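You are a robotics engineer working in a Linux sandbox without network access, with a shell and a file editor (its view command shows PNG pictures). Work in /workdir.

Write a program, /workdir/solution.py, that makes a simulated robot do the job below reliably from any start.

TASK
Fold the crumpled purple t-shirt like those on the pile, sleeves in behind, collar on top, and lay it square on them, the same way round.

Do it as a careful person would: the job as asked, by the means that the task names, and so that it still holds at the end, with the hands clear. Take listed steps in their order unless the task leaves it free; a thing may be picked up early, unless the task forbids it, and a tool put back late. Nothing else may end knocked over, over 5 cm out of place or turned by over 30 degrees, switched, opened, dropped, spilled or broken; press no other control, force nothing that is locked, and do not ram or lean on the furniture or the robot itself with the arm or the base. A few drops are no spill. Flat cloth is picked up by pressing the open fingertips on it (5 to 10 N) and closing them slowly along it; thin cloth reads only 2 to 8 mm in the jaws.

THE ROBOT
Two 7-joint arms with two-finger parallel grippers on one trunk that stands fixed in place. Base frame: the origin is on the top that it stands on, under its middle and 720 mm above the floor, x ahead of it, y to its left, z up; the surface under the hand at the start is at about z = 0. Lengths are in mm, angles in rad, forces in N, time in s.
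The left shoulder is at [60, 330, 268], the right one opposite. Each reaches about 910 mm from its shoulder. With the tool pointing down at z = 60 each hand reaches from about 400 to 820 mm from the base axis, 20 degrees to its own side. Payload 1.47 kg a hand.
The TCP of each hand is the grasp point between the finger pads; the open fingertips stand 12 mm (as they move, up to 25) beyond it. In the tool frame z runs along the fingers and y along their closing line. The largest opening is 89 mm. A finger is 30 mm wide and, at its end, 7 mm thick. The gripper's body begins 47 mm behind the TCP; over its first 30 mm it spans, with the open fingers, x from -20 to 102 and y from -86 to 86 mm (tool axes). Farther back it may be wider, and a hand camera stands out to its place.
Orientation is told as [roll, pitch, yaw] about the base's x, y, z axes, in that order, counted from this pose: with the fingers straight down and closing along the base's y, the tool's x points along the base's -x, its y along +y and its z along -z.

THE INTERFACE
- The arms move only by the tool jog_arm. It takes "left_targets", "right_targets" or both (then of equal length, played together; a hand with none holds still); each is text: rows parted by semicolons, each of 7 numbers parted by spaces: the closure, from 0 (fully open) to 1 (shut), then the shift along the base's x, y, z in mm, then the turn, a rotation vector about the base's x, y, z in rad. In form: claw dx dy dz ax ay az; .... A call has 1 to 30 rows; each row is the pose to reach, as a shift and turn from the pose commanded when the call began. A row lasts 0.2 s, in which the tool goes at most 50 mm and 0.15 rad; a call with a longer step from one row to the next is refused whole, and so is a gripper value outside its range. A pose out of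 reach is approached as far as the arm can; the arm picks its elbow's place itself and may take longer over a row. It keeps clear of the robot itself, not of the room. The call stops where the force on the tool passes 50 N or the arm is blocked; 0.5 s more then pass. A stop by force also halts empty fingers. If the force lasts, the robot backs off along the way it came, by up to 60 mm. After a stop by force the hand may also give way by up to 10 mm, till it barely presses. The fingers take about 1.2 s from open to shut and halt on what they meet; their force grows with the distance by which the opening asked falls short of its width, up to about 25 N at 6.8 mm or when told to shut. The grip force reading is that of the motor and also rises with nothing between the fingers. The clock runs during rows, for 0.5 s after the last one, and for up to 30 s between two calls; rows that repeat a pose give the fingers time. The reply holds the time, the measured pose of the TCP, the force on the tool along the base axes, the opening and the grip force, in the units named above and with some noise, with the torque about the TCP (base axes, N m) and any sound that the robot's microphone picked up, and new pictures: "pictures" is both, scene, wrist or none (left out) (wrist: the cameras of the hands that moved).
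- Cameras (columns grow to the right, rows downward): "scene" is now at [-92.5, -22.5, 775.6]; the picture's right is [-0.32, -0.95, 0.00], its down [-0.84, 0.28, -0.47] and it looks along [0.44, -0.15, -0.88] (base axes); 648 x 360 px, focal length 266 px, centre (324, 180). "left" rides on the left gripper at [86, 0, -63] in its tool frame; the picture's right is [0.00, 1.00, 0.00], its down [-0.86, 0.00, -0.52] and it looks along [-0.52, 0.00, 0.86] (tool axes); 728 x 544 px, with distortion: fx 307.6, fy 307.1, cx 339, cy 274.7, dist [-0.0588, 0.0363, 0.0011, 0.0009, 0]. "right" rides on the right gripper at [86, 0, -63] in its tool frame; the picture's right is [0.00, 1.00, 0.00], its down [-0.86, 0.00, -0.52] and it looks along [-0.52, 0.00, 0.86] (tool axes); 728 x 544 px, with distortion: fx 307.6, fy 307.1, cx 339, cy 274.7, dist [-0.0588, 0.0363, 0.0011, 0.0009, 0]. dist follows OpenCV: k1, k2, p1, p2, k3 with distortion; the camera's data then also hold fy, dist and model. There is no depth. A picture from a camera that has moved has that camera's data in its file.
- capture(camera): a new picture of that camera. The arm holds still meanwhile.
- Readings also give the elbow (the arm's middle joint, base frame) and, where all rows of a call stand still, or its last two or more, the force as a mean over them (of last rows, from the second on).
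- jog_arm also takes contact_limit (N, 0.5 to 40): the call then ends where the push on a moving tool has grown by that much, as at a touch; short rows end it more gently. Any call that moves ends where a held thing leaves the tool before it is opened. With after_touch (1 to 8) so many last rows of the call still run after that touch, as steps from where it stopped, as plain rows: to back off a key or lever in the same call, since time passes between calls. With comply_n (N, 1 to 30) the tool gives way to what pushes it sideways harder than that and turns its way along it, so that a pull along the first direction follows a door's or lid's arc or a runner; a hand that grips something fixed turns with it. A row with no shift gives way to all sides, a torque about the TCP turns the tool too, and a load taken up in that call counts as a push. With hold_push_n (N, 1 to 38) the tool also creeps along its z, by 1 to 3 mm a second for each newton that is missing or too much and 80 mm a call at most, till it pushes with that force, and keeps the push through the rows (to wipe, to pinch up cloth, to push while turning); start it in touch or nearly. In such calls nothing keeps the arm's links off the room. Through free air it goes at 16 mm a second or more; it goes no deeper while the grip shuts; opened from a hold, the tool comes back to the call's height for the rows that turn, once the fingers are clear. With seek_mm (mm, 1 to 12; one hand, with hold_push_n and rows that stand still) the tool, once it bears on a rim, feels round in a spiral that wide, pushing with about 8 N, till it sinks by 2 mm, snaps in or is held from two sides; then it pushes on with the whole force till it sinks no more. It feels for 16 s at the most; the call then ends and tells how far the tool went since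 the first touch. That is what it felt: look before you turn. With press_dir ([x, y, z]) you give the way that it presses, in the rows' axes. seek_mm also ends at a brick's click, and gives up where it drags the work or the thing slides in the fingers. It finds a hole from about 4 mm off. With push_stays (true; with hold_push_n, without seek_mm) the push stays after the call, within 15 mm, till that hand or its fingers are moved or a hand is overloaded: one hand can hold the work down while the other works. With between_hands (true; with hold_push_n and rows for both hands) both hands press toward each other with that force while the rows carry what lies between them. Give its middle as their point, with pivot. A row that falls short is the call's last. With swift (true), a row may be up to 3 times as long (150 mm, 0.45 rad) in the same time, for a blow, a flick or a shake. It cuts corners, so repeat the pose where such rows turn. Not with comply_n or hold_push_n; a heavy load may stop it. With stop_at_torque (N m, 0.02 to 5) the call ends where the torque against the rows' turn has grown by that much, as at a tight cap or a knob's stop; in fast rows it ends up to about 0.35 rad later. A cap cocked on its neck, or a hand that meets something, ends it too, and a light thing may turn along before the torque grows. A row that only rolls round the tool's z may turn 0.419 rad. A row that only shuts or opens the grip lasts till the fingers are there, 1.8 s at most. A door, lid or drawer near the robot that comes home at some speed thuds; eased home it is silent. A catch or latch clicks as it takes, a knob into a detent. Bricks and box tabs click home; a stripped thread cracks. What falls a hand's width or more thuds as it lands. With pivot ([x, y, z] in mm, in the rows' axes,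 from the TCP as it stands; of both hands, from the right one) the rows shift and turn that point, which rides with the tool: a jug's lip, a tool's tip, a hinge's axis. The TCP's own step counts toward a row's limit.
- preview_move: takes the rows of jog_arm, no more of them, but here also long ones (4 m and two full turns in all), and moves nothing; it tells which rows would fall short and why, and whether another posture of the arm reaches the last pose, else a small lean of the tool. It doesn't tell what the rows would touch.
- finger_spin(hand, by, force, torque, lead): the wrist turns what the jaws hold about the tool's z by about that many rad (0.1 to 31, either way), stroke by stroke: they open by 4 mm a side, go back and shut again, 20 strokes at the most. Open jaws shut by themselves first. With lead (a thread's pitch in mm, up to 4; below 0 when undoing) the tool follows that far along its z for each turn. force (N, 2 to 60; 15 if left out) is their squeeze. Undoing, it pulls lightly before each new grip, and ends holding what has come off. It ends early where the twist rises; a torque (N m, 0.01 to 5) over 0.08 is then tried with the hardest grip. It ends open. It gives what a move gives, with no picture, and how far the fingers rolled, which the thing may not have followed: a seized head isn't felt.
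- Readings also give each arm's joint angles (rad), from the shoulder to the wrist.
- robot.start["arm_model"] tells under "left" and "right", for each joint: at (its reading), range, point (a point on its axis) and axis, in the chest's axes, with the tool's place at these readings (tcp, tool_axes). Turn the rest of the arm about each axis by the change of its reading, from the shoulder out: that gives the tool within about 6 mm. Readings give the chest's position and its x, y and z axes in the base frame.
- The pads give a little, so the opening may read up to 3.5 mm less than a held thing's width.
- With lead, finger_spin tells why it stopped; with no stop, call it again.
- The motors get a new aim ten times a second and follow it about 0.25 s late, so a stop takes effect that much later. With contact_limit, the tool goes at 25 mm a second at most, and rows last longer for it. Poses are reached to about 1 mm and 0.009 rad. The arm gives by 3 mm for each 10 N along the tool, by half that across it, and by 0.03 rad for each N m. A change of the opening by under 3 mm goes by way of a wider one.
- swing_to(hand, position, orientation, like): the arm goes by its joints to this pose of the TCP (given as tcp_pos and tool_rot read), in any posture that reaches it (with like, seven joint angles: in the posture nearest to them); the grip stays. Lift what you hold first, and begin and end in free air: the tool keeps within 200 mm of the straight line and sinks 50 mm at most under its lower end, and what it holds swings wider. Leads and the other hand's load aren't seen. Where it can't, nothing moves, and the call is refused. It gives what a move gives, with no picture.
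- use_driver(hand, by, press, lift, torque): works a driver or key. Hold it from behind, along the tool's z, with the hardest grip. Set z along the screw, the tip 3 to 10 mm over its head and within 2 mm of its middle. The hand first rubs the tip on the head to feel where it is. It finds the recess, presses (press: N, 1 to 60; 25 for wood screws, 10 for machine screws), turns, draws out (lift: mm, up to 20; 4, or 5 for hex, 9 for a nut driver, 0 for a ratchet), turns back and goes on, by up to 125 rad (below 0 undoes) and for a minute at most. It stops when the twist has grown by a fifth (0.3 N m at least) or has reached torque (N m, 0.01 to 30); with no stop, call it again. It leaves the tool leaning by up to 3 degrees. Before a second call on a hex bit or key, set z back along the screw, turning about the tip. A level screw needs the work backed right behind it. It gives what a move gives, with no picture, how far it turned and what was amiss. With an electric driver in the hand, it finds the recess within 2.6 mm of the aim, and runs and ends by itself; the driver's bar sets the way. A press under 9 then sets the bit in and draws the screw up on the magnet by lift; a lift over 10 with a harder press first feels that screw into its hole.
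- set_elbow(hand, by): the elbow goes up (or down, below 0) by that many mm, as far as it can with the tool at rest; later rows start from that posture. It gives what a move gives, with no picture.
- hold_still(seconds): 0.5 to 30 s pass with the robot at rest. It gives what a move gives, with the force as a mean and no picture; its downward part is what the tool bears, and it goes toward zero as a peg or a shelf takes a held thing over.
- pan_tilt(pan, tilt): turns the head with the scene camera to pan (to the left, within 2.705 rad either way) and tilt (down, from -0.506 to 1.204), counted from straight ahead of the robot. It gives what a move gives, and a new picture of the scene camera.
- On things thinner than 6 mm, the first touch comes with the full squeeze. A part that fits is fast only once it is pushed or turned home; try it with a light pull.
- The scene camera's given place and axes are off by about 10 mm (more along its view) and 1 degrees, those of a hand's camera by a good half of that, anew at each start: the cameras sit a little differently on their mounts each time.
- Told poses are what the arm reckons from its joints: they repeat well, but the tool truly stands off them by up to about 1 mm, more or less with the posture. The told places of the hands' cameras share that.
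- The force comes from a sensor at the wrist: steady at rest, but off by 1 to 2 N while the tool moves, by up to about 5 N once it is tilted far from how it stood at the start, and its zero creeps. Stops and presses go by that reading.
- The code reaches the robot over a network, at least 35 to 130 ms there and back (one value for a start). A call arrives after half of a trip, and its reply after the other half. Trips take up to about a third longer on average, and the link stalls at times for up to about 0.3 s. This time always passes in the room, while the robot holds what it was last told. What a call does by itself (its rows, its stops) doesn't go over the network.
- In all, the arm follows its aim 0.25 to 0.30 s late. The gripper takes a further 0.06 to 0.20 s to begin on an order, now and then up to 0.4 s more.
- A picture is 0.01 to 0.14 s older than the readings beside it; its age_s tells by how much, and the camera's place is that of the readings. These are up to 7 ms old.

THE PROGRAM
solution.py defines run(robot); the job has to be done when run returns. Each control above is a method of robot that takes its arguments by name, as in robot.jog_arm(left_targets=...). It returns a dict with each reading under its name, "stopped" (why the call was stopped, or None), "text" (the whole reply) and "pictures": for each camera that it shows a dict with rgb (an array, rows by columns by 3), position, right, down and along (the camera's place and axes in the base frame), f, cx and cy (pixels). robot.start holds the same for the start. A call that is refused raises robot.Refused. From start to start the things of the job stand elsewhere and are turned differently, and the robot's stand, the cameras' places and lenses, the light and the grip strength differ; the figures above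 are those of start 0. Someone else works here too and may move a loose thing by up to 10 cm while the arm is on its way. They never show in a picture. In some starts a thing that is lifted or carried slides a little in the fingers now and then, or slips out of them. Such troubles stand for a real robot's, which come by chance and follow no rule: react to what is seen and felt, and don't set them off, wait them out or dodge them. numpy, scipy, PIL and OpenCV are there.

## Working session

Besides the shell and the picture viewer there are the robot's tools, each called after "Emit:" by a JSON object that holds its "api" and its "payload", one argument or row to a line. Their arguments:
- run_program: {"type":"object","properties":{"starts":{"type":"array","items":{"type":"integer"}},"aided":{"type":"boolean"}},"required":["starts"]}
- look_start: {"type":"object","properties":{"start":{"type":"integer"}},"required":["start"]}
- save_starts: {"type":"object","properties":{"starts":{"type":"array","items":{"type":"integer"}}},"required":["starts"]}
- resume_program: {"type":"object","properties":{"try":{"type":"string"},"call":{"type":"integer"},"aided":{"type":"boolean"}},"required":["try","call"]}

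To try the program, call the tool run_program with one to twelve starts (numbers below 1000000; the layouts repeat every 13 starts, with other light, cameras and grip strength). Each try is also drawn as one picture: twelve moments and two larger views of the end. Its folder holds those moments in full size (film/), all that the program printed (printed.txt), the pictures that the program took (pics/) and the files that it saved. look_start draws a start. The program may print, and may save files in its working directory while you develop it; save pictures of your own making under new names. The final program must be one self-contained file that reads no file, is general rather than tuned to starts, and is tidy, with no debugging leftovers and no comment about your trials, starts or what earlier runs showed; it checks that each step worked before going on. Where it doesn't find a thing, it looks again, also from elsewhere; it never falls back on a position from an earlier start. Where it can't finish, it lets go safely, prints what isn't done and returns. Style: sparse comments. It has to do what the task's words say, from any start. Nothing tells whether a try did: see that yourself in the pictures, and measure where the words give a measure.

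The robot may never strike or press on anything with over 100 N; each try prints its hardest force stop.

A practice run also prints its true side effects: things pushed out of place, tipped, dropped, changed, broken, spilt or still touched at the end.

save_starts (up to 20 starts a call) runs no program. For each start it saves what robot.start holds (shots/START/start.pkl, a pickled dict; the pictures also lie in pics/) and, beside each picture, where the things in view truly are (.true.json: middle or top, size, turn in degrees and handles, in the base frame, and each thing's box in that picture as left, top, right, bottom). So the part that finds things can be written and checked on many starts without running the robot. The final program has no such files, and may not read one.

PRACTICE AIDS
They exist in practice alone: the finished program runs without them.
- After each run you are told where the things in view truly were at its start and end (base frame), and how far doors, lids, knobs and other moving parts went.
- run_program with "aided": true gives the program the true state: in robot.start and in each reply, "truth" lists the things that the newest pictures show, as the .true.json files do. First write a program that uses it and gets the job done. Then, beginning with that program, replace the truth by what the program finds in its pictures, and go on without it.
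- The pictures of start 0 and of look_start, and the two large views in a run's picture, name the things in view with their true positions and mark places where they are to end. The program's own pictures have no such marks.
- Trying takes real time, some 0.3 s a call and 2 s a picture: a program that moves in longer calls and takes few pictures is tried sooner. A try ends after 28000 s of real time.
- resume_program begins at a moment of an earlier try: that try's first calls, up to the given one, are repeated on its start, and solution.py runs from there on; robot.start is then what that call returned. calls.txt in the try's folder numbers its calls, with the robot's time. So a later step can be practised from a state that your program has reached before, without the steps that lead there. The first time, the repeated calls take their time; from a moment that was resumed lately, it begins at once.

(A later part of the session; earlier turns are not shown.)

```bash
cd /workdir && cat tcal.py fake.py dry9.py tools.py mont.py tv.py summ.sh; ls dev runs | head -120; wc -l dev/*
```

```text
import glob,re,time
from tools import load,grid
exec(open('src/a_arm.py').read()); exec(open('src/b_see.py').read())
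np.set_printoptions(precision=1,suppress=True,linewidth=150)
T={0:(349,256,-179),6:(349,256,-179),1:(449,256,-179),4:(549,256,-179),2:(278,427,-134),7:(278,569,-134),11:(278,569,-134),9:(349,498,-134),3:(427,75,136),10:(427,5,136),8:(569,-66,136),5:(505,-249,91),12:(555,-299,91)}
def draw(v,c,R=330,res=2):
    im=np.zeros((NX,NY,3),np.uint8); im[:]=np.array([[0,0,0],[90,90,90],[160,40,120],[40,110,40],[0,220,240],[230,230,230],[30,30,30]],np.uint8)[v.kind]
    cs,_=cv2.findContours(v.cloth.astype(np.uint8),cv2.RETR_LIST,1); cv2.drawContours(im,cs,-1,(0,128,255)); return im
def px(p): return tuple(np.rint((np.array(p)-[X0,Y0])/RES).astype(int)[::-1].tolist())
def crop(im,c,R):
    j,i=px(c); R=int(R/RES); im=cv2.copyMakeBorder(im,R,R,R,R,0); return im[i:i+2*R,j:j+2*R][::-1,::-1].copy()
if __name__=='__main__':
  ims=[]
  for k in (0,1,2,3,4,5,7,8,9,10,11,12):
    fs=[f for f in sorted(glob.glob(f'runs/014_start{k}/pics/*.png')) if 'scene' not in f][2:]
    t=Pose(T[k][:2],np.radians(T[k][2]+90))
    a,b=load(fs[4]),load(fs[5]); d=np.degrees(wrap(bearing(np.array(a['right']))-bearing(np.array(b['right']))))
    e=mount_error(a,b) if abs(d)>150 else np.zeros(2); out=[]
    for p in (a,b):
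        for ee in (0*e,e):
            P,sc=find_pile(View(tilted(p,ee),35)); out+=[t.local(P.at)]
    print(k,round(d),np.degrees(e),*out,round(np.degrees(wrap(P.angle-t.angle)),1),round(sc,2),[round(find_pile(View(load(f),35))[1],2) for f in fs[:4]])
    v=View(load(fs[6]),8).hide(t); c=pieces(v.cloth,6000)[0]; im=draw(v,0); E=loose_ends(GRID[c])
    for i,p in enumerate(E[:3]): cv2.circle(im,px(p),4-i,(255,255,0),-1)
    ims.append(cv2.resize(crop(im,GRID[c].mean(0),200),None,fx=1.5,fy=1.5))
  cv2.imwrite('v/a.png',grid(ims,4))
  ims=[]
  for f in sorted(glob.glob('runs/013_*/v_left.png'))+sorted(glob.glob('runs/011_*/a_diag_left.png'))[:4]+sorted(glob.glob('runs/011_*/b_half_left.png'))[:4]+sorted(glob.glob('runs/013_*/t0*.png'))[:5]:
    v=View(load(f),4).hide(Pose((555,-299),np.pi)); t=time.time(); F,sc=find_shoulders(v); im=draw(v,0)
    for p in F(*outline((SHOULDER,2),(SLEEVE[:2],1))[:,:2].T): cv2.circle(im,px(p),1,(255,255,0),-1)
    im=crop(im,GRID[v.cloth].mean(0),330); cv2.putText(im,f'{sc:.2f} {time.time()-t:.1f}',(3,14),0,.5,(0,255,255)); ims.append(im)
  cv2.imwrite('v/b.png',grid(ims,5))
"""Kinematic stand-in for the robot: dry-runs dev programs with canned truth."""
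import numpy as np, pickle, copy, os, sys, runpy
from scipy.spatial.transform import Rotation as Rot
exec(open('/workdir/dev/kin.py').read())
R0=np.diag([-1.,1,-1])
class Fake:
    class Refused(Exception): pass
    def __init__(s,k,truths):
        s.start=pickle.load(open(f'/workdir/shots/{k}/start.pkl','rb')); s.st=copy.deepcopy(s.start); s.truths=truths
        s.ch={h:Chain(s.start['arm_model'][h],np.array(s.start['chest position'])) for h in('left','right')}
        s.q={h:np.array(s.start[h+'_joint angles'])[None] for h in s.ch}; s.start['truth']=truths(0); s.n=0
    def reply(s):
        r=dict(s.st); r['text']=''; r['stopped']=None; s.n+=1; r['truth']=s.truths(s.n)
        for h in s.ch:
            p,R,_,_=s.ch[h].forward(s.q[h]); r[h+'_tcp_pos']=p[0].round(1).tolist(); r[h+'_tool_rot']=Rot.from_matrix(R[0]@R0).as_euler('xyz').tolist(); r[h+'_joint angles']=s.q[h][0].tolist()
        return r
    def jog_arm(s,**k):
        for h in s.ch:
            if h+'_targets' in k:
                p,R,_,_=s.ch[h].forward(s.q[h])
                for row in k[h+'_targets'].split(';'):
                    v=np.array(row.split(),float); s.q[h]=s.ch[h].solve(s.q[h],p+v[1:4],Rot.from_rotvec(v[4:]).as_matrix()@R,3)
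        return s.reply()
    def swing_to(s,hand,position,orientation,like):
        s.q[hand]=s.ch[hand].solve(np.array(like)[None],np.array(position)[None],(Rot.from_euler('xyz',orientation).as_matrix()@R0)[None],5); return s.reply()
    def __getattr__(s,n): return lambda **k: s.reply()
from fake import *
import json
for n in range(13):
    os.makedirs(f'/tmp/d/start{n}',exist_ok=True); os.chdir(f'/tmp/d/start{n}')
    g=runpy.run_path('/workdir/solution.py')
    j=[t for f in ('scene','left','right') for t in json.load(open(f'/workdir/shots/{n}/pics/000_{f}.true.json'))['things']]
    g['run'](Fake(n,lambda m:[dict(t,yaw=0) for t in j])); g['_LOG'].close()
    print(n,[l.strip()[:60] for l in open('log.txt') if 'view' in l or 'Error' in l or 'Failed' in l], sum('swing' in l for l in open('log.txt')))
import numpy as np, cv2, pickle, json
def project(cam,P):
    P=np.asarray(P,float); d=P-np.asarray(cam['position'])
    x=d@np.asarray(cam['right']); y=d@np.asarray(cam['down']); z=d@np.asarray(cam['along'])
    zz=np.maximum(z,1e-6); x=x/zz; y=y/zz
    ok=z>1
    if 'dist' in cam:
        k1,k2,p1,p2,k3=cam['dist']; r2=x*x+y*y; ok&=r2<3
        q=1+k1*r2+k2*r2*r2+k3*r2**3
        x,y=x*q+2*p1*x*y+p2*(r2+2*x*x), y*q+p1*(r2+2*y*y)+2*p2*x*y
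    u=cam['f']*x+cam['cx']; v=cam.get('fy',cam['f'])*y+cam['cy']
    return np.stack([np.where(ok,u,-1e4),np.where(ok,v,-1e4)],-1)
def top(cam,x0=-300,x1=900,y0=-700,y1=800,res=2.,z=0):
    xs=np.arange(x1,x0,-res); ys=np.arange(y1,y0,-res)
    X,Y=np.meshgrid(xs,ys,indexing='ij')
    uv=project(cam,np.stack([X,Y,X*0+z],-1)).astype(np.float32)
    return cv2.remap(cam['rgb'],uv[...,0],uv[...,1],cv2.INTER_LINEAR)
def load(png):
    c=json.load(open(png[:-4]+'.json')); c['rgb']=cv2.imread(png)[:,:,::-1].copy(); return c
def grid(ims,n):
    h=max(i.shape[0] for i in ims); w=max(i.shape[1] for i in ims)
    ims=[cv2.copyMakeBorder(i,0,h-i.shape[0],0,w-i.shape[1],0) for i in ims]
    while len(ims)%n: ims.append(np.zeros_like(ims[0]))
    return np.vstack([np.hstack(ims[i:i+n]) for i in range(0,len(ims),n)])
import sys,glob,os
from tools import *
# mont.py out cols scale glob...
out,n,sc=sys.argv[1],int(sys.argv[2]),float(sys.argv[3])
ims=[]
for g in sys.argv[4:]:
    for f in sorted(glob.glob(g)):
        im=cv2.imread(f)
        if im is None: continue
        im=cv2.resize(im,None,fx=sc,fy=sc,interpolation=cv2.INTER_AREA)
        p=f.split('/'); lab=(p[1].replace('start','s') if len(p)>2 else '')+' '+p[-1][:-4]
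        cv2.putText(im,lab,(3,14),0,0.45,(0,0,0),3); cv2.putText(im,lab,(3,14),0,0.45,(0,255,255),1)
        ims.append(im)
cv2.imwrite(out,grid(ims,n)); print(len(ims))
import sys,glob
from tools import *
# tv.py out cols x0 x1 y0 y1 res z globs : rectified views with 50 mm ticks
out,n=sys.argv[1],int(sys.argv[2]); x0,x1,y0,y1,res,z=map(float,sys.argv[3:9]); ims=[]
for g in sys.argv[9:]:
    for f in sorted(glob.glob(g)):
        im=top(load(f),x0,x1,y0,y1,res,z)[:,:,::-1].copy()
        for x in np.arange(np.ceil(x0/100)*100,x1,100):
            for y in np.arange(np.ceil(y0/100)*100,y1,100):
                cv2.drawMarker(im,(int((y1-y)/res),int((x1-x)/res)),(255,255,255),0,5)
        p=f.split('/'); lab=p[1].replace('start','s')+' '+p[-1][:-4]
        cv2.putText(im,lab,(3,14),0,0.45,(0,0,0),3); cv2.putText(im,lab,(3,14),0,0.45,(0,255,255),1)
        ims.append(im)
cv2.imwrite(out,grid(ims,n)); print(len(ims))
for d in $(ls -d runs/$1_* | sort -t t -k3 -n); do echo "== $d $(grep -c '^#' $d/log.txt)"; grep 'GRIP\|PACKET\|^half\|!! short\|Refused\|>>\|Error\|stop' $d/log.txt | grep -v print | cut -c1-${2:-130} | tr '\n' ' ' | tr -s ' '; echo; done
dev:
e1.py
e2.py
e3.py
e4.py
e5.py
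e6.py
e7.py
e8.py
kin.py
lib0.py
lib1.py
pre.py
see.py

runs:
002_start0
003_start0
003_start1
003_start4
003_start6
004_start12
004_start17
004_start25
004_start38
004_start4
004_start51
005_start103
005_start116
005_start12
005_start129
005_start25
005_start38
005_start51
005_start64
005_start77
005_start90
006_start17
006_start4
007_start17
007_start30
007_start4
008_start103
008_start116
008_start12
008_start25
008_start38
008_start51
008_start64
008_start77
008_start90
009_start103
009_start116
009_start12
009_start25
009_start38
009_start51
009_start64
009_start77
009_start90
010_start103
010_start116
010_start12
010_start25
010_start38
010_start51
010_start64
010_start77
010_start90
011_start103
011_start116
011_start12
011_start129
011_start142
011_start25
011_start38
011_start51
011_start64
011_start77
011_start90
012_start7
013_start103
013_start116
013_start12
013_start20
013_start25
013_start38
013_start51
013_start64
013_start7
013_start77
013_start90
014_start0
014_start1
014_start10
014_start11
014_start12
014_start2
014_start3
014_start4
014_start5
014_start7
014_start8
014_start9
   13 dev/e1.py
   51 dev/e2.py
   22 dev/e3.py
   21 dev/e4.py
   76 dev/e5.py
   79 dev/e6.py
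  108 dev/e7.py
   79 dev/e8.py
   46 dev/kin.py
   70 dev/lib0.py
  204 dev/lib1.py
   29 dev/pre.py
  146 dev/see.py
  944 total
```

```bash
cd /workdir && cat dev/e7.py dev/e8.py; sed -n 1,204p dev/lib1.py
```

```text
BASE={'left':V(60,330,268),'right':V(60,-330,268)}
LEANS=np.stack(np.meshgrid(np.arange(-14,15)*0.1,np.arange(-7,8)*0.1),-1).reshape(-1,2)
def aim(h,p,cam,lean=(0,0)):
    "tool frame for fingertips at p; camera toward cam; leaning as little as the reach allows"
    x=V(*cam,0); y=V(*perp(cam),0); a,b=LEANS.T[:,:,None]
    z=np.cos(b)*(np.sin(a)*y-np.cos(a)*V(0,0,1))+np.sin(b)*x
    w=p-272*z-BASE[h]; n=np.cross(V(0,0,1),w); n/=np.linalg.norm(n,axis=1,keepdims=True)
    o=np.cross(n,z); o/=np.linalg.norm(o,axis=1,keepdims=True)
    d=np.linalg.norm(w+76*o,axis=1)
    cost=(LEANS[:,0]-np.dot(lean,y[:2]))**2+3*(LEANS[:,1]-np.dot(lean,x[:2]))**2+(np.maximum(d-595,0)/25)**2+(np.maximum(215-np.hypot(*w[:,:2].T),0)/40)**2
    z=z[cost.argmin()]
    return p-25*z,frame(z,x)
def view_at(b,name,c,z=330):
    b.ready(right=(V(300,min(c[1]-380,-330),330),down((0,-1))),left=(V(c[0]-190,c[1],z),down((1,0),(0.6,0))))
    b.move(left=(None,None,1),pictures='wrist'); b.snap(name,'left'); b.show()
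    v=from_above(b.pics['left'],6); return v,piece_at(cloth_in(v),c)
def pile_view(b,name):
    b.ready(left=(V(350,250,330),down((0,1))),right=(V(380,-299,300),down((1,0),(0.6,0))))
    b.move(right=(None,None,1),pictures='wrist'); b.snap(name,'right'); b.show()
    v=from_above(b.pics['right'],55); return v,piece_at(cloth_in(v),(555,-299))
class Hold:
    def __init__(s,b,pts,cams,leans=None,z=0,open_=0.5,push=6):
        s.b,s.cams=b,cams; s.leans=leans or {h:(0,0) for h in pts}
        far={h:pts[h]+(unit(pts[h]-pts[o])*40 if len(pts)>1 else 0) for h,o in zip(pts,list(pts)[::-1])}
        b.ready(**{h:aim(h,V(*far[h],170),cams[h],s.leans[h]) for h in pts})
        b.move(**{h:[(*aim(h,V(*pts[h],z+k),cams[h],s.leans[h]),open_) for k in(80,35,4)] for h in pts},free=True)
        b.play({h:[(b.pos(h),b.rot(h),c) for c in np.linspace(open_,1,4)[1:].tolist()+[1]] for h in pts},hold_push_n=push)
        print('   GRIP',[b.last[h+'_finger_gap'] for h in pts])
    def go(s,path,lean=(0,0),**k):
        s.b.move(**{h:[aim(h,p,s.cams[h],V(*s.leans[h])+lean) for p in ps] for h,ps in path.items()},step=k.pop('step',30),**k)
def shoulders(b,S,Y,ins=16,H=475):
    v=from_above(b.pics['left'],5); c=cloth_in(v)
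    F,sc=match(edge_field(v,c),outline((SHOULDER,2),(SLEEVE[:2],1)),Pose((320,10),3.8),60,0.4)
    top=np.interp(S,[56,148,267],[0,-39,-117])
    P=sorted([F(s*S,top-ins) for s in(-1,1)],key=lambda p:-p[1]); e=unit(P[0]-P[1])
    g=Hold(b,dict(zip(HANDS,P)),{'left':e,'right':-e})
    g.go({h:[V(*p,130)] for h,p in zip(HANDS,P)})
    D=2*S-4; g.cams={'left':V(0,1),'right':V(0,-1)}
    g.go({'left':[V(380,Y+D/2,H)],'right':[V(380,Y-D/2,H)]},(0.8,0),hold=3)
    def go(path): g.go({h:[V(x,Y+sg*D/2,z) for x,z in path] for h,sg in zip(HANDS,(1,-1))})
    return go,467+top-ins-5
def half(b,S,Y=60,xh=280,extra=40,lead=20):
    go,L=shoulders(b,S,Y); x=xh+extra
    go([(x-20,L+20),(x+lead+30,L-30),(xh+233+lead+extra/2,L-233+extra/2),(xh+467-L-5,9)])
    release(b); v,c=view_at(b,'b_half',(xh+116,Y))
    return half_frame(v,c,Pose((0,0),np.pi))
def zfold(b,F,fold,over,name,ins=(48,22),s0=103,lead=20,lift=385,zend=16):
    ls={'right':-ins[0],'left':fold+ins[1]}
    g=Hold(b,{h:F(s0,ls[h]) for h in HANDS},{'right':F.l,'left':-F.l},{'right':-F.l*0.15,'left':F.l*0.15},open_=0.4)
    def go(path,**k): g.go({h:[V(*F(s,ls[h]),z) for s,z in path] for h in HANDS},**k)
    go([(103,100),(55,lift)],hold=3)
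    go([(55,370),(-103-lead-over,206-over),(103,zend)])
    release(b); return view_at(b,name,F(0,-120),250)
def front(c,F):
    P=F.local(cells(c)); across=np.r_[-80:81:10]
    slope,fold=np.polyfit(across,-far_edge(P*[1,-1],across),1)
    Q=P[(P[:,1]<fold+70)&(P[:,1]>fold+25)]; lo,hi=np.percentile(Q[:,0],[0.5,99.5])
    print('   PACKET front',fold.round(),'sides',lo.round(),hi.round(),'all',P.min(0),P.max(0))
    return Pose(F((lo+hi)/2,fold),F.angle+np.arctan(slope)),hi-lo
def carry(b,c,F,mode,short=0,ins=22,back=0):
    E,w=front(c,F); S=w/2-25; T=Pose((555+120,-299),np.pi); sg={'left':1,'right':-1}
    g=Hold(b,{h:E(sg[h]*S,ins) for h in HANDS},{h:E.s*sg[h] for h in HANDS},{h:-E.s*sg[h]*0.15 for h in HANDS},open_=0.3)
    def go(F,path,**k):
        g.cams={h:F.s*sg[h] for h in HANDS}
        g.go({h:[V(*F(sg[h]*S,l),z) for l,z in path] for h in HANDS},**k)
    if mode=='hang':
        go(E,[(ins+60,130),(ins+200,290)]); go(T,[(290,290)],hold=2); go(T,[(275,262),(230,235),(ins+short,41+18)])
    else:
        go(E,[(ins+60,130),(ins+200,250)]); go(T,[(400,250)],hold=2); go(T,[(390,215),(270,110),(180,80),(ins+short,41+18)])
    release(b); v,c=pile_view(b,'e_pile')
    if short:
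        E,w=front(c,T); d=T.local(E.at)
        g=Hold(b,{'right':E(0,ins)},{'right':-E.s},z=44,open_=0.3)
        g.go({'right':[V(*E(0,ins),41+14),V(*T(0,ins),41+14)]},step=15); release(b,['right']); pile_view(b,'f_slid')
def methodS(b,S):
    Y=95; go,L=shoulders(b,S,Y); xh=225
    go([(xh-20,L+20),(xh+50,L-30),(xh+L+10,6)])
    release(b); v,c=view_at(b,'b_flat',(xh+233,Y))
    F,sc=match(edge_field(v,cloth_in(v)),outline((SHOULDER,1),(SIDE,1)),Pose((700,Y),0),60,0.3)
    P=F.local(cells(c))
    for sg in (-1,1):
        edge=far_edge(P[:,::-1]*[1,sg],[-135,-440])
        pts={'left':V(edge[0]-18,-135),'right':V(edge[1]-16,-440)}; print(pts)
        g=Hold(b,{h:F(sg*pts[h][0],pts[h][1]) for h in HANDS},{'left':F.l,'right':-F.l})
        g.go({h:[V(*F(sg*(104+(pts[h][0]-104)*np.cos(a)),pts[h][1]),5+(pts[h][0]-104)*np.sin(a)*0.85+a) for a in np.linspace(0,np.pi,7)[1:]] for h in HANDS})
        release(b)
    view_at(b,'c_flaps',(xh+233,Y))
    sg={'left':-1,'right':1}
    g=Hold(b,{h:F(sg[h]*82,-30) for h in HANDS},{h:F.s*sg[h] for h in HANDS},{h:-F.s*sg[h]*0.15 for h in HANDS})
    g.go({h:[V(*F(sg[h]*82,-235+205*np.cos(a)),6+205*np.sin(a)*0.8+4*a) for a in np.linspace(0,np.pi,7)[1:]] for h in HANDS})
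    release(b); v,c=view_at(b,'d_done',(xh+116,Y),250)
    return c,Pose(F(0,-467),F.angle+np.pi)
def run(robot):
    k=int(os.getcwd().split('start')[-1])//13
    b=Bot(robot)
    try:
        prefix(b)
        if k<7:
            F,fold=half(b,148 if k%2 else 140); print('half',F.at,F.angle,fold)
            over=[0,30,60,90,40,40,60][k]
            v,c=zfold(b,F,fold,over,'d_done'); front(c,F)
            if k<4:
                v,c=zfold(b,F,fold,over,'d_redo',s0=96,lead=40); front(c,F)
            else: carry(b,c,F,['hang','drag','drag'][k-4],short=100*(k==6))
        else:
            c,F=methodS(b,148 if k%2 else 140); carry(b,c,F,'hang' if k<9 else 'drag',short=100*(k>8))
    except Exception as e:
        import traceback; print(traceback.format_exc())
BASE={'left':V(60,330,268),'right':V(60,-330,268)}
LEANS=np.stack(np.meshgrid(np.arange(-14,15)*0.1,np.arange(-7,8)*0.1),-1).reshape(-1,2)
def aim(h,p,cam,lean=(0,0)):
    "tool frame for fingertips at p; camera toward cam; leaning as little as the reach allows"
    x=V(*cam,0); y=V(*perp(cam),0); a,b=LEANS.T[:,:,None]
    z=np.cos(b)*(np.sin(a)*y-np.cos(a)*V(0,0,1))+np.sin(b)*x
    w=p-272*z-BASE[h]; n=np.cross(V(0,0,1),w); n/=np.linalg.norm(n,axis=1,keepdims=True)
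    o=np.cross(n,z); o/=np.linalg.norm(o,axis=1,keepdims=True)
    d=np.linalg.norm(w+76*o,axis=1)
    cost=(LEANS[:,0]-np.dot(lean,y[:2]))**2+3*(LEANS[:,1]-np.dot(lean,x[:2]))**2+(np.maximum(d-595,0)/25)**2+(np.maximum(215-np.hypot(*w[:,:2].T),0)/40)**2
    z=z[cost.argmin()]
    return p-25*z,frame(z,x)
class Hold:
    def __init__(s,b,pts,cams,leans=None,z=0,open_=0.5,push=6):
        s.b,s.cams=b,cams; s.leans=leans or {h:(0,0) for h in pts}
        far={h:pts[h]+(unit(pts[h]-pts[o])*40 if len(pts)>1 else 0) for h,o in zip(pts,list(pts)[::-1])}
        b.ready(**{h:aim(h,V(*far[h],170),cams[h],s.leans[h]) for h in pts})
        b.move(**{h:[(*aim(h,V(*pts[h],z+k),cams[h],s.leans[h]),open_) for k in(80,35,4)] for h in pts},free=True)
        b.play({h:[(b.pos(h),b.rot(h),c) for c in np.linspace(open_,1,4)[1:].tolist()+[1]] for h in pts},hold_push_n=push)
        print('   GRIP',[b.last[h+'_finger_gap'] for h in pts])
    def go(s,path,lean=(0,0),**k):
        s.b.move(**{h:[aim(h,p,s.cams[h],V(*s.leans[h])+lean) for p in ps] for h,ps in path.items()},step=k.pop('step',30),**k)

def piles(b): return [(t['centre'],t['yaw']) for t in b.truth if t['name'].startswith('folded')]
def push(b,at,d,half,dist,lean=0,z=18):
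    p=at-d*(half+15); R=down(-d,d*lean)
    b.ready(left=(V(*(p-d*25),160),R))
    b.move(left=[(None,None,0),(V(*(p-d*25),z),)])
    b.move(left=(V(*(p+d*dist/2),z),),step=15); b.move(left=(V(*(p+d*dist),z),),step=15)
    b.move(left=[(V(*(p+d*(dist-15)),z),),(V(*(p+d*(dist-15)),250),)],pictures='both'); print('PILE',piles(b),'want',at+d*dist)
def pushes(b,k):
    b.ready(right=(V(350,-200,300),down((1,0))))
    t=b.shirt(); c=V(*t['own_corners'][3][:2]); P=V(278,569); cdir=heading(np.radians(-44)); n=perp(cdir)
    g=Hold(b,{'left':c+unit(V(*t['centre'][:2])-c)*12},{'left':V(1,0)})
    g.go({'left':[V(450,400,500),V(330,0,500),V(330,0,100)]}); release(b,['left'])
    lean=[0,0.2][k%2]
    push(b,P,cdir,122,260,lean); push(b,P+cdir*260,-n,107,150,lean); b.snap('a','scene')
    push(b,P+cdir*260-n*150,n,107,150,lean); push(b,P+cdir*260,-cdir,122,260,lean); b.snap('b','scene','left')
def peer(b,h,c,name,z=300):
    r=unit(V(*c)-BASE[h][:2]); b.ready(**{h:(V(*(c-r*110),z),down(r,r*0.6))})
    b.move(**{h:(None,None,1)},pictures='wrist'); b.snap(name,h); b.show()
    v=from_above(b.pics[h],6); P=Pose((555,-299),np.pi).local(GRID)
    return v,piece_at(cloth_in(v)&~((np.abs(P[...,0])<135)&(np.abs(P[...,1])<150)),c)
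def single(b,h,p,lean=1.4):
    r=unit(p[:2]-BASE[h][:2]); z=V(*(r*np.sin(lean)),-np.cos(lean)); sw,_=between(b.rot(h),frame(z,(0,0,1)))
    return p-25*z,Rot.from_rotvec(sw).as_matrix()@b.rot(h)
def grab(b,h,p,out,across):
    cam=perp(out) if not across else out
    r=unit(p-BASE[h][:2]); cam=cam if cam@r>0 else -cam
    return Hold(b,{h:p},{h:cam},open_=0.5)
def trails(b,k):
    b.ready(left=(V(330,380,330),down((0,1))))
    v,c=peer(b,'right',V(300,-276),'a'); P=cells(c); m=P.mean(0)
    out=heading(np.radians([-30,-30,30,90,140,200,250,0,60][k])); p=P[(P@out).argmax()]; p=P[P@out>p@out-14].mean(0)-out*6
    h,o='right','left'; grab(b,h,p,out,k%2)
    for it in range(3):
        sg=1 if h=='right' else -1
        b.ready(**{o:(V(330,60+sg*450,300),down((0,sg)))}) if it==0 else None
        b.move(**{h:[single(b,h,V(*b.pos(h)[:2],300),0.6),single(b,h,V(380,60+sg*200,600))]},step=35,hold=3); b.show()
        b.move(**{h:[single(b,h,V(380,60-sg*60,400),1.1),single(b,h,V(380,60-sg*300,200),0.7)]},step=30)
        v,c=peer(b,o,V(380,60+sg*120),f't{it}'); P=cells(c); out=V(0,sg)
        tip=P[(P@out).argmax()]; p=P[P@out>tip@out-14].mean(0)-out*6
        H=b.pos(h)+25*b.rot(h)[:,2]; print('TIP',tip,p,'dist',np.linalg.norm(H-V(*tip,0)).round(),[np.linalg.norm(V(*q[:2])-tip).round() for q in b.shirt()['own_corners']])
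        grab(b,o,p,out,k%2)
        if np.linalg.norm(H-V(*tip,0))>500 and it>=(k==1): break
        b.move(**{o:single(b,o,V(*p,150),0.3)}); b.move(**{h:(None,None,0.3)}); b.move(**{h:single(b,h,V(330,60-sg*450,330),0.3)}); h,o=o,h
    def both(x,z,D): b.move(**{hh:single(b,hh,V(x,100+s*D/2,z),0.6) for hh,s in zip(HANDS,(1,-1))},step=35,hold=2)
    both(250,410,480)
    for D in range(500,570,12):
        both(250,410,D); f=(b.last['right_wrist_force'][1]-b.last['left_wrist_force'][1])/2; print('PULL',D,round(f,1))
        if f>1.3: break
    b.call('pan_tilt',pan=0.2,tilt=0.95); b.snap('u_hang','scene')
    both(220,360,D); both(260,310,D); both(590,20,D); release(b,c=0.5)
    b.ready(right=(V(300,-330,330),down((0,-1)))); peer(b,'left',V(400,100),'v',380)
def run(robot):
    n=int(os.getcwd().split('start')[-1]); b=Bot(robot)
    try: (pushes if n%13==7 else trails)(b,n//13)
    except Exception as e:
        import traceback; print(traceback.format_exc())
import numpy as np, time, os, re, cv2, json
from scipy.spatial.transform import Rotation as Rot
LOG=open('log.txt','w')
def print(*a,**k):
    LOG.write(' '.join(str(x) for x in a)+'\n'); LOG.flush()
np.set_printoptions(precision=1,suppress=True,linewidth=160)
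HANDS=('left','right')
R0=np.diag([-1.,1,-1])
def rpy(r,p,y): return Rot.from_euler('xyz',[r,p,y]).as_matrix()@R0
def unit(a): a=np.asarray(a,float); return a/np.linalg.norm(a)
def frame(z,x):
    z=unit(z); x=np.array(x,float); x=unit(x-z*(x@z))
    return np.stack([x,np.cross(z,x),z],1)
V=lambda *a: np.array(a,float)
def down(cam,lean=(0,0)):
    "tool down, camera toward cam (2-vector), fingertips leaning toward lean (tan)"
    return frame((lean[0],lean[1],-1),(cam[0],cam[1],0))
def cross(a, b):
    return np.stack([a[..., 1] * b[..., 2] - a[..., 2] * b[..., 1], a[..., 2] * b[..., 0] - a[..., 0] * b[..., 2],
                     a[..., 0] * b[..., 1] - a[..., 1] * b[..., 0]], -1)


def skew(a):
    return np.array([[0, -a[2], a[1]], [a[2], 0, -a[0]], [-a[1], a[0], 0]])


class Chain:
    """Kinematics of one arm, for many postures at once."""

    def __init__(self, model, chest):
        self.at = np.array(model['at'])
        self.low, self.high = np.array(model['range']).T
        self.point = np.array(model['point']) + chest
        self.axis = np.array([a / np.linalg.norm(a) for a in np.array(model['axis'])])
        self.tcp = np.array(model['tcp']) + chest
        self.tool = Rot.from_matrix(np.array(model['tool_axes']).T).as_matrix()
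        self.k = np.array([skew(a) for a in self.axis])

    def forward(self, q):
        d = (q - self.at)[..., None, None]
        turns = np.eye(3) + np.sin(d) * self.k + (1 - np.cos(d)) * (self.k @ self.k)
        rot, at = np.broadcast_to(np.eye(3), (len(q), 3, 3)), np.zeros((len(q), 3))
        points, axes, last = [], [], np.zeros(3)
        for j in range(7):
            at = at + rot @ (self.point[j] - last)
            last = self.point[j]
            points.append(at)
            axes.append(rot @ self.axis[j])
            rot = rot @ turns[:, j]
        return at + rot @ (self.tcp - last), rot @ self.tool, np.stack(points, 1), np.stack(axes, 1)

    def solve(self, q, pos, rot, steps=3, w=np.ones(7), rest=None, pull=0):
        for _ in range(steps):
            p, r, points, axes = self.forward(q)
            err = np.concatenate([(pos - p) / 300, Rot.from_matrix(rot @ r.transpose(0, 2, 1)).as_rotvec()], 1)
            jac = np.concatenate([cross(axes, p[:, None] - points) / 300, axes], 2)
            inv = (jac*w[:,None]) @ np.linalg.inv(jac.transpose(0, 2, 1) @ (jac*w[:,None]) + 1e-3 * np.eye(6))
            dq = (inv @ err[..., None])[..., 0]
            if pull:
                z=(rest(q) if callable(rest) else rest-q)*pull
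                dq=dq+z-(inv@(jac.transpose(0,2,1)@z[...,None]))[...,0]
            q = np.clip(q + dq / np.maximum(1, np.abs(dq).max(1, keepdims=True) / 0.4), self.low, self.high)
        return q

def between(ra,rb,wind=0):
    ax=np.cross(ra[:,2],rb[:,2]); s=np.linalg.norm(ax)
    swing=ax/max(s,1e-9)*np.arctan2(s,ra[:,2]@rb[:,2])
    m=(Rot.from_rotvec(swing).as_matrix()@ra).T@rb
    return swing,np.arctan2(m[1,0],m[0,0])+2*np.pi*wind
class Short(Exception): pass
class Bot:
    def __init__(s,robot):
        s.r=robot; s.last=robot.start; s.t0=time.time()
        s.claw={h:(0. if robot.start[h+'_finger_gap']>80 else 1. if robot.start[h+'_finger_gap']<20 else 1-robot.start[h+'_finger_gap']/89) for h in HANDS}
        s.pics=dict(robot.start.get('pictures',{})); s.truth=robot.start.get('truth'); s.n=0
        am=robot.start.get('arm_model')
        if am is None:
            import pickle; am=pickle.load(open('/workdir/shots/12/start.pkl','rb'))['arm_model']
        s.chain={h:Chain(am[h],V(*robot.start['chest position'])) for h in HANDS}
    def call(s,name,**k):
        t=time.time(); r=getattr(s.r,name)(**k); s.n+=1
        if 'left_tcp_pos' in r: s.last=r
        s.pics.update(r.get('pictures') or {})
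        if r.get('truth'): s.truth=r['truth']
        l=s.last
        print(f"#{s.n} {name} real {time.time()-t:.0f} t={l['time']}",*[f"{h[0].upper()} {l[h+'_tcp_pos']} g{l[h+'_finger_gap']} F{l[h+'_wrist_force']}" for h in HANDS],r.get('stopped') or '')
        extra=[x for x in r['text'].split('\n') if not re.match(r'(time|(left|right)_(tcp|tool|wrist|ft|finger|grip|joint|elbow|mean)|chest|head pan|stopped in|(left|right) joints allow)',x)]
        if extra: print('   >>',' | '.join(extra))
        return r
    def snap(s,name,*cams):
        for c in cams:
            p=s.pics[c]; cv2.imwrite(f'{name}_{c}.png',p['rgb'][:,:,::-1]); json.dump({k:np.asarray(v).tolist() for k,v in p.items() if k!='rgb'},open(f'{name}_{c}.json','w'))
    def pos(s,h): return V(*s.last[h+'_tcp_pos'])
    def rot(s,h): return rpy(*s.last[h+'_tool_rot'])
    def q(s,h): return V(*s.last[h+'_joint angles'])
    def shirt(s):
        return [t for t in s.truth if t['name']=='purple t-shirt'][0]
    def show(s):
        try: t=s.shirt(); print('   truth',{k:t[k] for k in('own_corners','neck','lies_open','top_z','corners')})
        except Exception: pass
    def track(s,h,q,rows):
        q=q[None]; worst=0
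        for p,r,_ in rows:
            q=s.chain[h].solve(q,p[None],r[None],2)
            a,b,_,_=s.chain[h].forward(q)
            worst=max(worst,np.linalg.norm(a[0]-p)+100*np.linalg.norm(b[0]-r))
        return q[0],worst
    def posture(s,h,p,r,q3=0):
        c=s.chain[h]; w=p-r[:,2]*230-c.point[0]; az=np.arctan2(w[1],w[0])*c.axis[0][2]
        lo,hi=c.low.copy(),c.high.copy(); c.low[6],c.high[6]=-99,99
        q=c.solve(V(az,0,q3,1.4,0,1.2,0)[None],p[None],r[None],30,w=V(1,1,0,1,1,1,1))[0]
        c.low,c.high=lo,hi; q[6]=(q[6]+np.pi)%(2*np.pi)-np.pi
        return q
    def settle(s,h):
        p,r=s.pos(h),s.rot(h); q=s.posture(h,p,r)
        if np.abs(q-s.q(h))[:4].max()>0.35:
            try: s.call('swing_to',hand=h,position=p.tolist(),orientation=Rot.from_matrix(r@R0).as_euler('xyz').tolist(),like=q.tolist())
            except s.r.Refused as e: print('   !! refused',e,q.round(2).tolist(),s.q(h).round(2).tolist())
    def ready(s,**k):
        for h,w in k.items():
            s.settle(h); s.move(**{h:[(V(*s.pos(h)[:2],max(s.pos(h)[2],180)),),w]},free=True); s.settle(h)
    def leg(s,a,b,n,wind):
        sw,tw=between(a[1],b[1],wind)
        return [(a[0]+(b[0]-a[0])*t,Rot.from_rotvec(sw*t).as_matrix()@a[1]@Rot.from_rotvec([0,0,tw*t]).as_matrix(),b[2]) for t in np.arange(1,n+1)/n]
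    def move(s,step=45.,turn=0.14,hold=0,free=False,**k):
        paths={h:k.pop(h) for h in HANDS if h in k}
        paths={h:(p if isinstance(p,list) else [p]) for h,p in paths.items()}
        cur={h:(s.pos(h),s.rot(h),s.claw[h]) for h in paths}; q={h:s.q(h) for h in paths}
        seq={h:[] for h in paths}
        def count(a,b,wind):
            sw,tw=between(a[1],b[1],wind)
            return int(max(1,np.ceil(np.linalg.norm(b[0]-a[0])/step),np.ceil(np.hypot(np.linalg.norm(sw),tw)/turn)))
        for i in range(max(len(p) for p in paths.values())):
            goal={}; wind={}
            for h,p in paths.items():
                w=p[min(i,len(p)-1)]; w=tuple(w)+(None,)*(3-len(w))
                goal[h]=tuple(c if a is None else a for a,c in zip(w,cur[h]))
                best=None
                for wd in ((0,-np.sign(between(cur[h][1],goal[h][1])[1])) if free else (0,)):
                    qq,e=s.track(h,q[h],s.leg(cur[h],goal[h],count(cur[h],goal[h],wd),wd))
                    if best is None or e<best[0]: best=(e,wd,qq)
                    if e<3: break
                e,wind[h],q[h]=best
                if e>3: print('   !! predicted short',h,i,round(e,1),q[h].round(2).tolist())
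            n=max(count(cur[h],goal[h],wind[h]) for h in paths)
            for h in paths: seq[h]+=s.leg(cur[h],goal[h],n,wind[h]); cur[h]=goal[h]
        for h in paths: seq[h]+=[seq[h][-1]]*hold
        return s.play(seq,**k)
    def play(s,seq,pictures=None,**k):
        base={h:(s.pos(h),s.rot(h)) for h in seq}
        N=len(next(iter(seq.values())))
        for i in range(0,N,30):
            a={}
            for h in seq:
                p0,r0=base[h]; part=seq[h][i:i+30]
                a[h+'_targets']=';'.join(' '.join(f'{v:.4f}' for v in [c,*(p-p0),*Rot.from_matrix(r@r0.T).as_rotvec()]) for p,r,c in part)
                base[h]=part[-1][:2]; s.claw[h]=part[-1][2]
            if pictures and i+30>=N: a['pictures']=pictures
            r=s.call('jog_arm',**a,**k)
            if r['stopped']: break
            for h in seq:
                if not k and np.linalg.norm(s.pos(h)-base[h][0])+100*np.linalg.norm(s.rot(h)-base[h][1])>25:
                    print('   !! short',h,base[h][0],s.q(h).round(2).tolist()); raise Short
        return r
def pinch(b,pts,open_=0.5,push=6,z=0):
    b.move(**{h:[(V(p[0],p[1],z+110),R,open_),(V(p[0],p[1],z+60),),(V(p[0],p[1],z+29),)] for h,(p,R) in pts.items()},free=True)
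    b.play({h:[(b.pos(h),b.rot(h),c) for c in np.linspace(open_,1,4)[1:].tolist()+[1]] for h in pts},hold_push_n=push)
def release(b,hands=HANDS,c=0.65,up=100):
    b.move(**{h:[(None,None,c),(b.pos(h)+V(0,0,up),)] for h in hands})
def yaw(a): return rpy(0,0,np.radians(a))
def look(b,name,c,z=330):
    b.ready(right=(V(330,min(c[1]-380,-300),330),down((0,-1))),left=(V(c[0]-130,c[1],z),down((1,0),(0.6,0))))
    b.move(left=(None,None,1),pictures='wrist')
    b.snap(name,'left'); b.show()
def prefix(b,Y=150):
    t=b.shirt(); c=V(*t['own_corners'][3]); m=V(*t['centre'])
    d=(m-c)*[1,1,0]; d/=np.linalg.norm(d)
    p=c+d*5
    b.move(left=(V(400,300,400),rpy(0,0,0)),free=True)
    pinch(b,{'right':(p,rpy(0,0,0))},0.6)
    side=frame((0,-1,-0.15),(0,0,1))
    b.move(right=[(V(p[0],p[1],300),),(V(400,0,760),frame((0.8,0.5,-0.3),(0,0,-1)))],left=(V(400,220,260),side,0),step=35,hold=5,pictures='wrist',free=True); b.show()
    q=V(*b.shirt()['own_corners'][1])
    b.move(left=[(q+V(0,90,15),),(q+V(0,0,15),)],step=35)
    b.move(left=(None,None,1))
    D=545
    RL=frame((0,-0.5,-0.86),(-1,0,0)); RR=frame((0,0.5,-0.86),(-1,0,0))
    Hh=365; x0=200
    b.move(left=[(V(400,Y+150,380),frame((0,-1,-1),(0,-1,1))),(V(x0,Y+D/2,420),RL)],right=[(V(400,Y-120,620),None),(V(x0,Y-D/2,420),RR)],step=40)
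    b.move(left=[(V(x0+30,Y+D/2,Hh-40),),(V(x0+Hh+20,Y+D/2,45),)],right=[(V(x0+30,Y-D/2,Hh-40),),(V(x0+Hh+20,Y-D/2,45),)],step=35)
    release(b,c=0.5)
    look(b,'a_diag',(420,Y))
def shirt_frame(b):
    t=b.shirt(); N=V(*t['neck'][:2]); H=V(*t['own_corners'][1][:2]); B=V(*t['own_corners'][2][:2])
    M=np.array([[0,-15],[-172,-467],[-267,-117.]]); P=np.array([N,H,B])
    A=(P-P.mean(0)).T@(M-M.mean(0)); U,_,W=np.linalg.svd(A); R=U@W
    o=N-R@M[0]
    return o,R
def flat_frame(b):
    t=b.shirt(); P=np.array([t['neck'][:2]]+[c[:2] for c in t['own_corners'][:2]])
    M=np.array([[0,-15],[172,-467],[-172,-467.]])
    A=(P-P.mean(0)).T@(M-M.mean(0))
    l=unit(P[0]-(P[1]+P[2])/2); s=V(-l[1],l[0])
    return (P[1]+P[2])/2+l*467,np.stack([s,l],1)
```

```bash
cd /workdir && python mont.py v/a.png 3 0.8 'shots/[0-5]/pics/000_scene.png' 'shots/[7-9]/pics/000_scene.png' 'shots/1[0-2]/pics/000_scene.png'; ls runs/011_start12 runs/013_start12 runs/014_start3 runs/014_start3/pics
```

```text
12
runs/011_start12:
a_diag_left.json
a_diag_left.png
b_half_left.json
b_half_left.png
calls.txt
d_done_left.json
d_done_left.png
d_redo_left.json
d_redo_left.png
film
film.png
log.txt
pics
printed.txt
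solution.py

runs/013_start12:
a_right.json
a_right.png
calls.txt
film
film.png
log.txt
pics
printed.txt
solution.py
t0_left.json
t0_left.png
u_hang_scene.json
u_hang_scene.png
v_left.json
v_left.png

runs/014_start3:
calls.txt
film
film.png
log.txt
pics
printed.txt
solution.py

runs/014_start3/pics:
000_left.json
000_left.png
000_right.json
000_right.png
000_scene.json
000_scene.png
005_left.json
005_left.png
005_right.json
005_right.png
006_scene.json
006_scene.png
007_scene.json
007_scene.png
008_scene.json
008_scene.png
010_left.json
010_left.png
013_right.json
013_right.png
018_left.json
018_left.png
021_left.json
021_left.png
027_right.json
027_right.png
```

View /workdir/v/a.png

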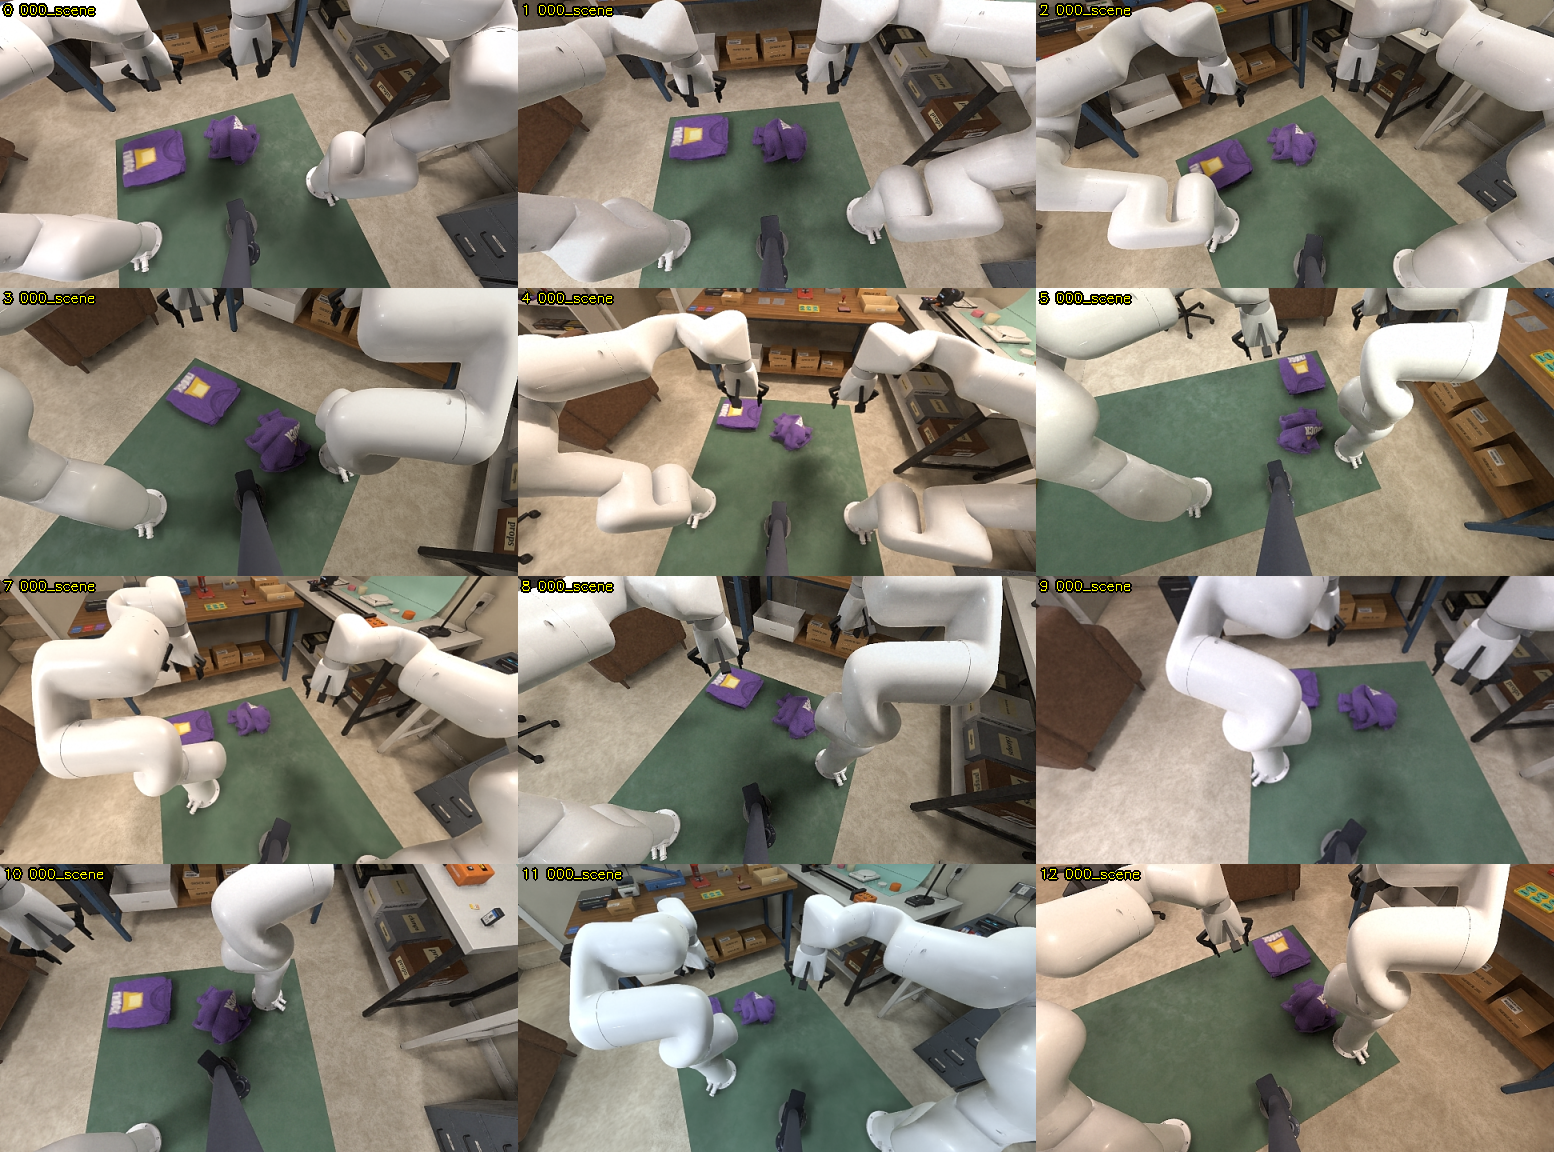

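```bash
cd /workdir && python tv.py v/a.png 6 130 700 -250 400 2.2 6 'runs/011_start*/a_diag_left.png' 'runs/011_start*/b_half_left.png' 'runs/011_start*/d_done_left.png' && python tv.py v/b.png 5 50 750 -300 500 2.6 6 'runs/013_start*/t0_*.png' 'runs/013_start*/v_left.png'
```

```text
25
15
```

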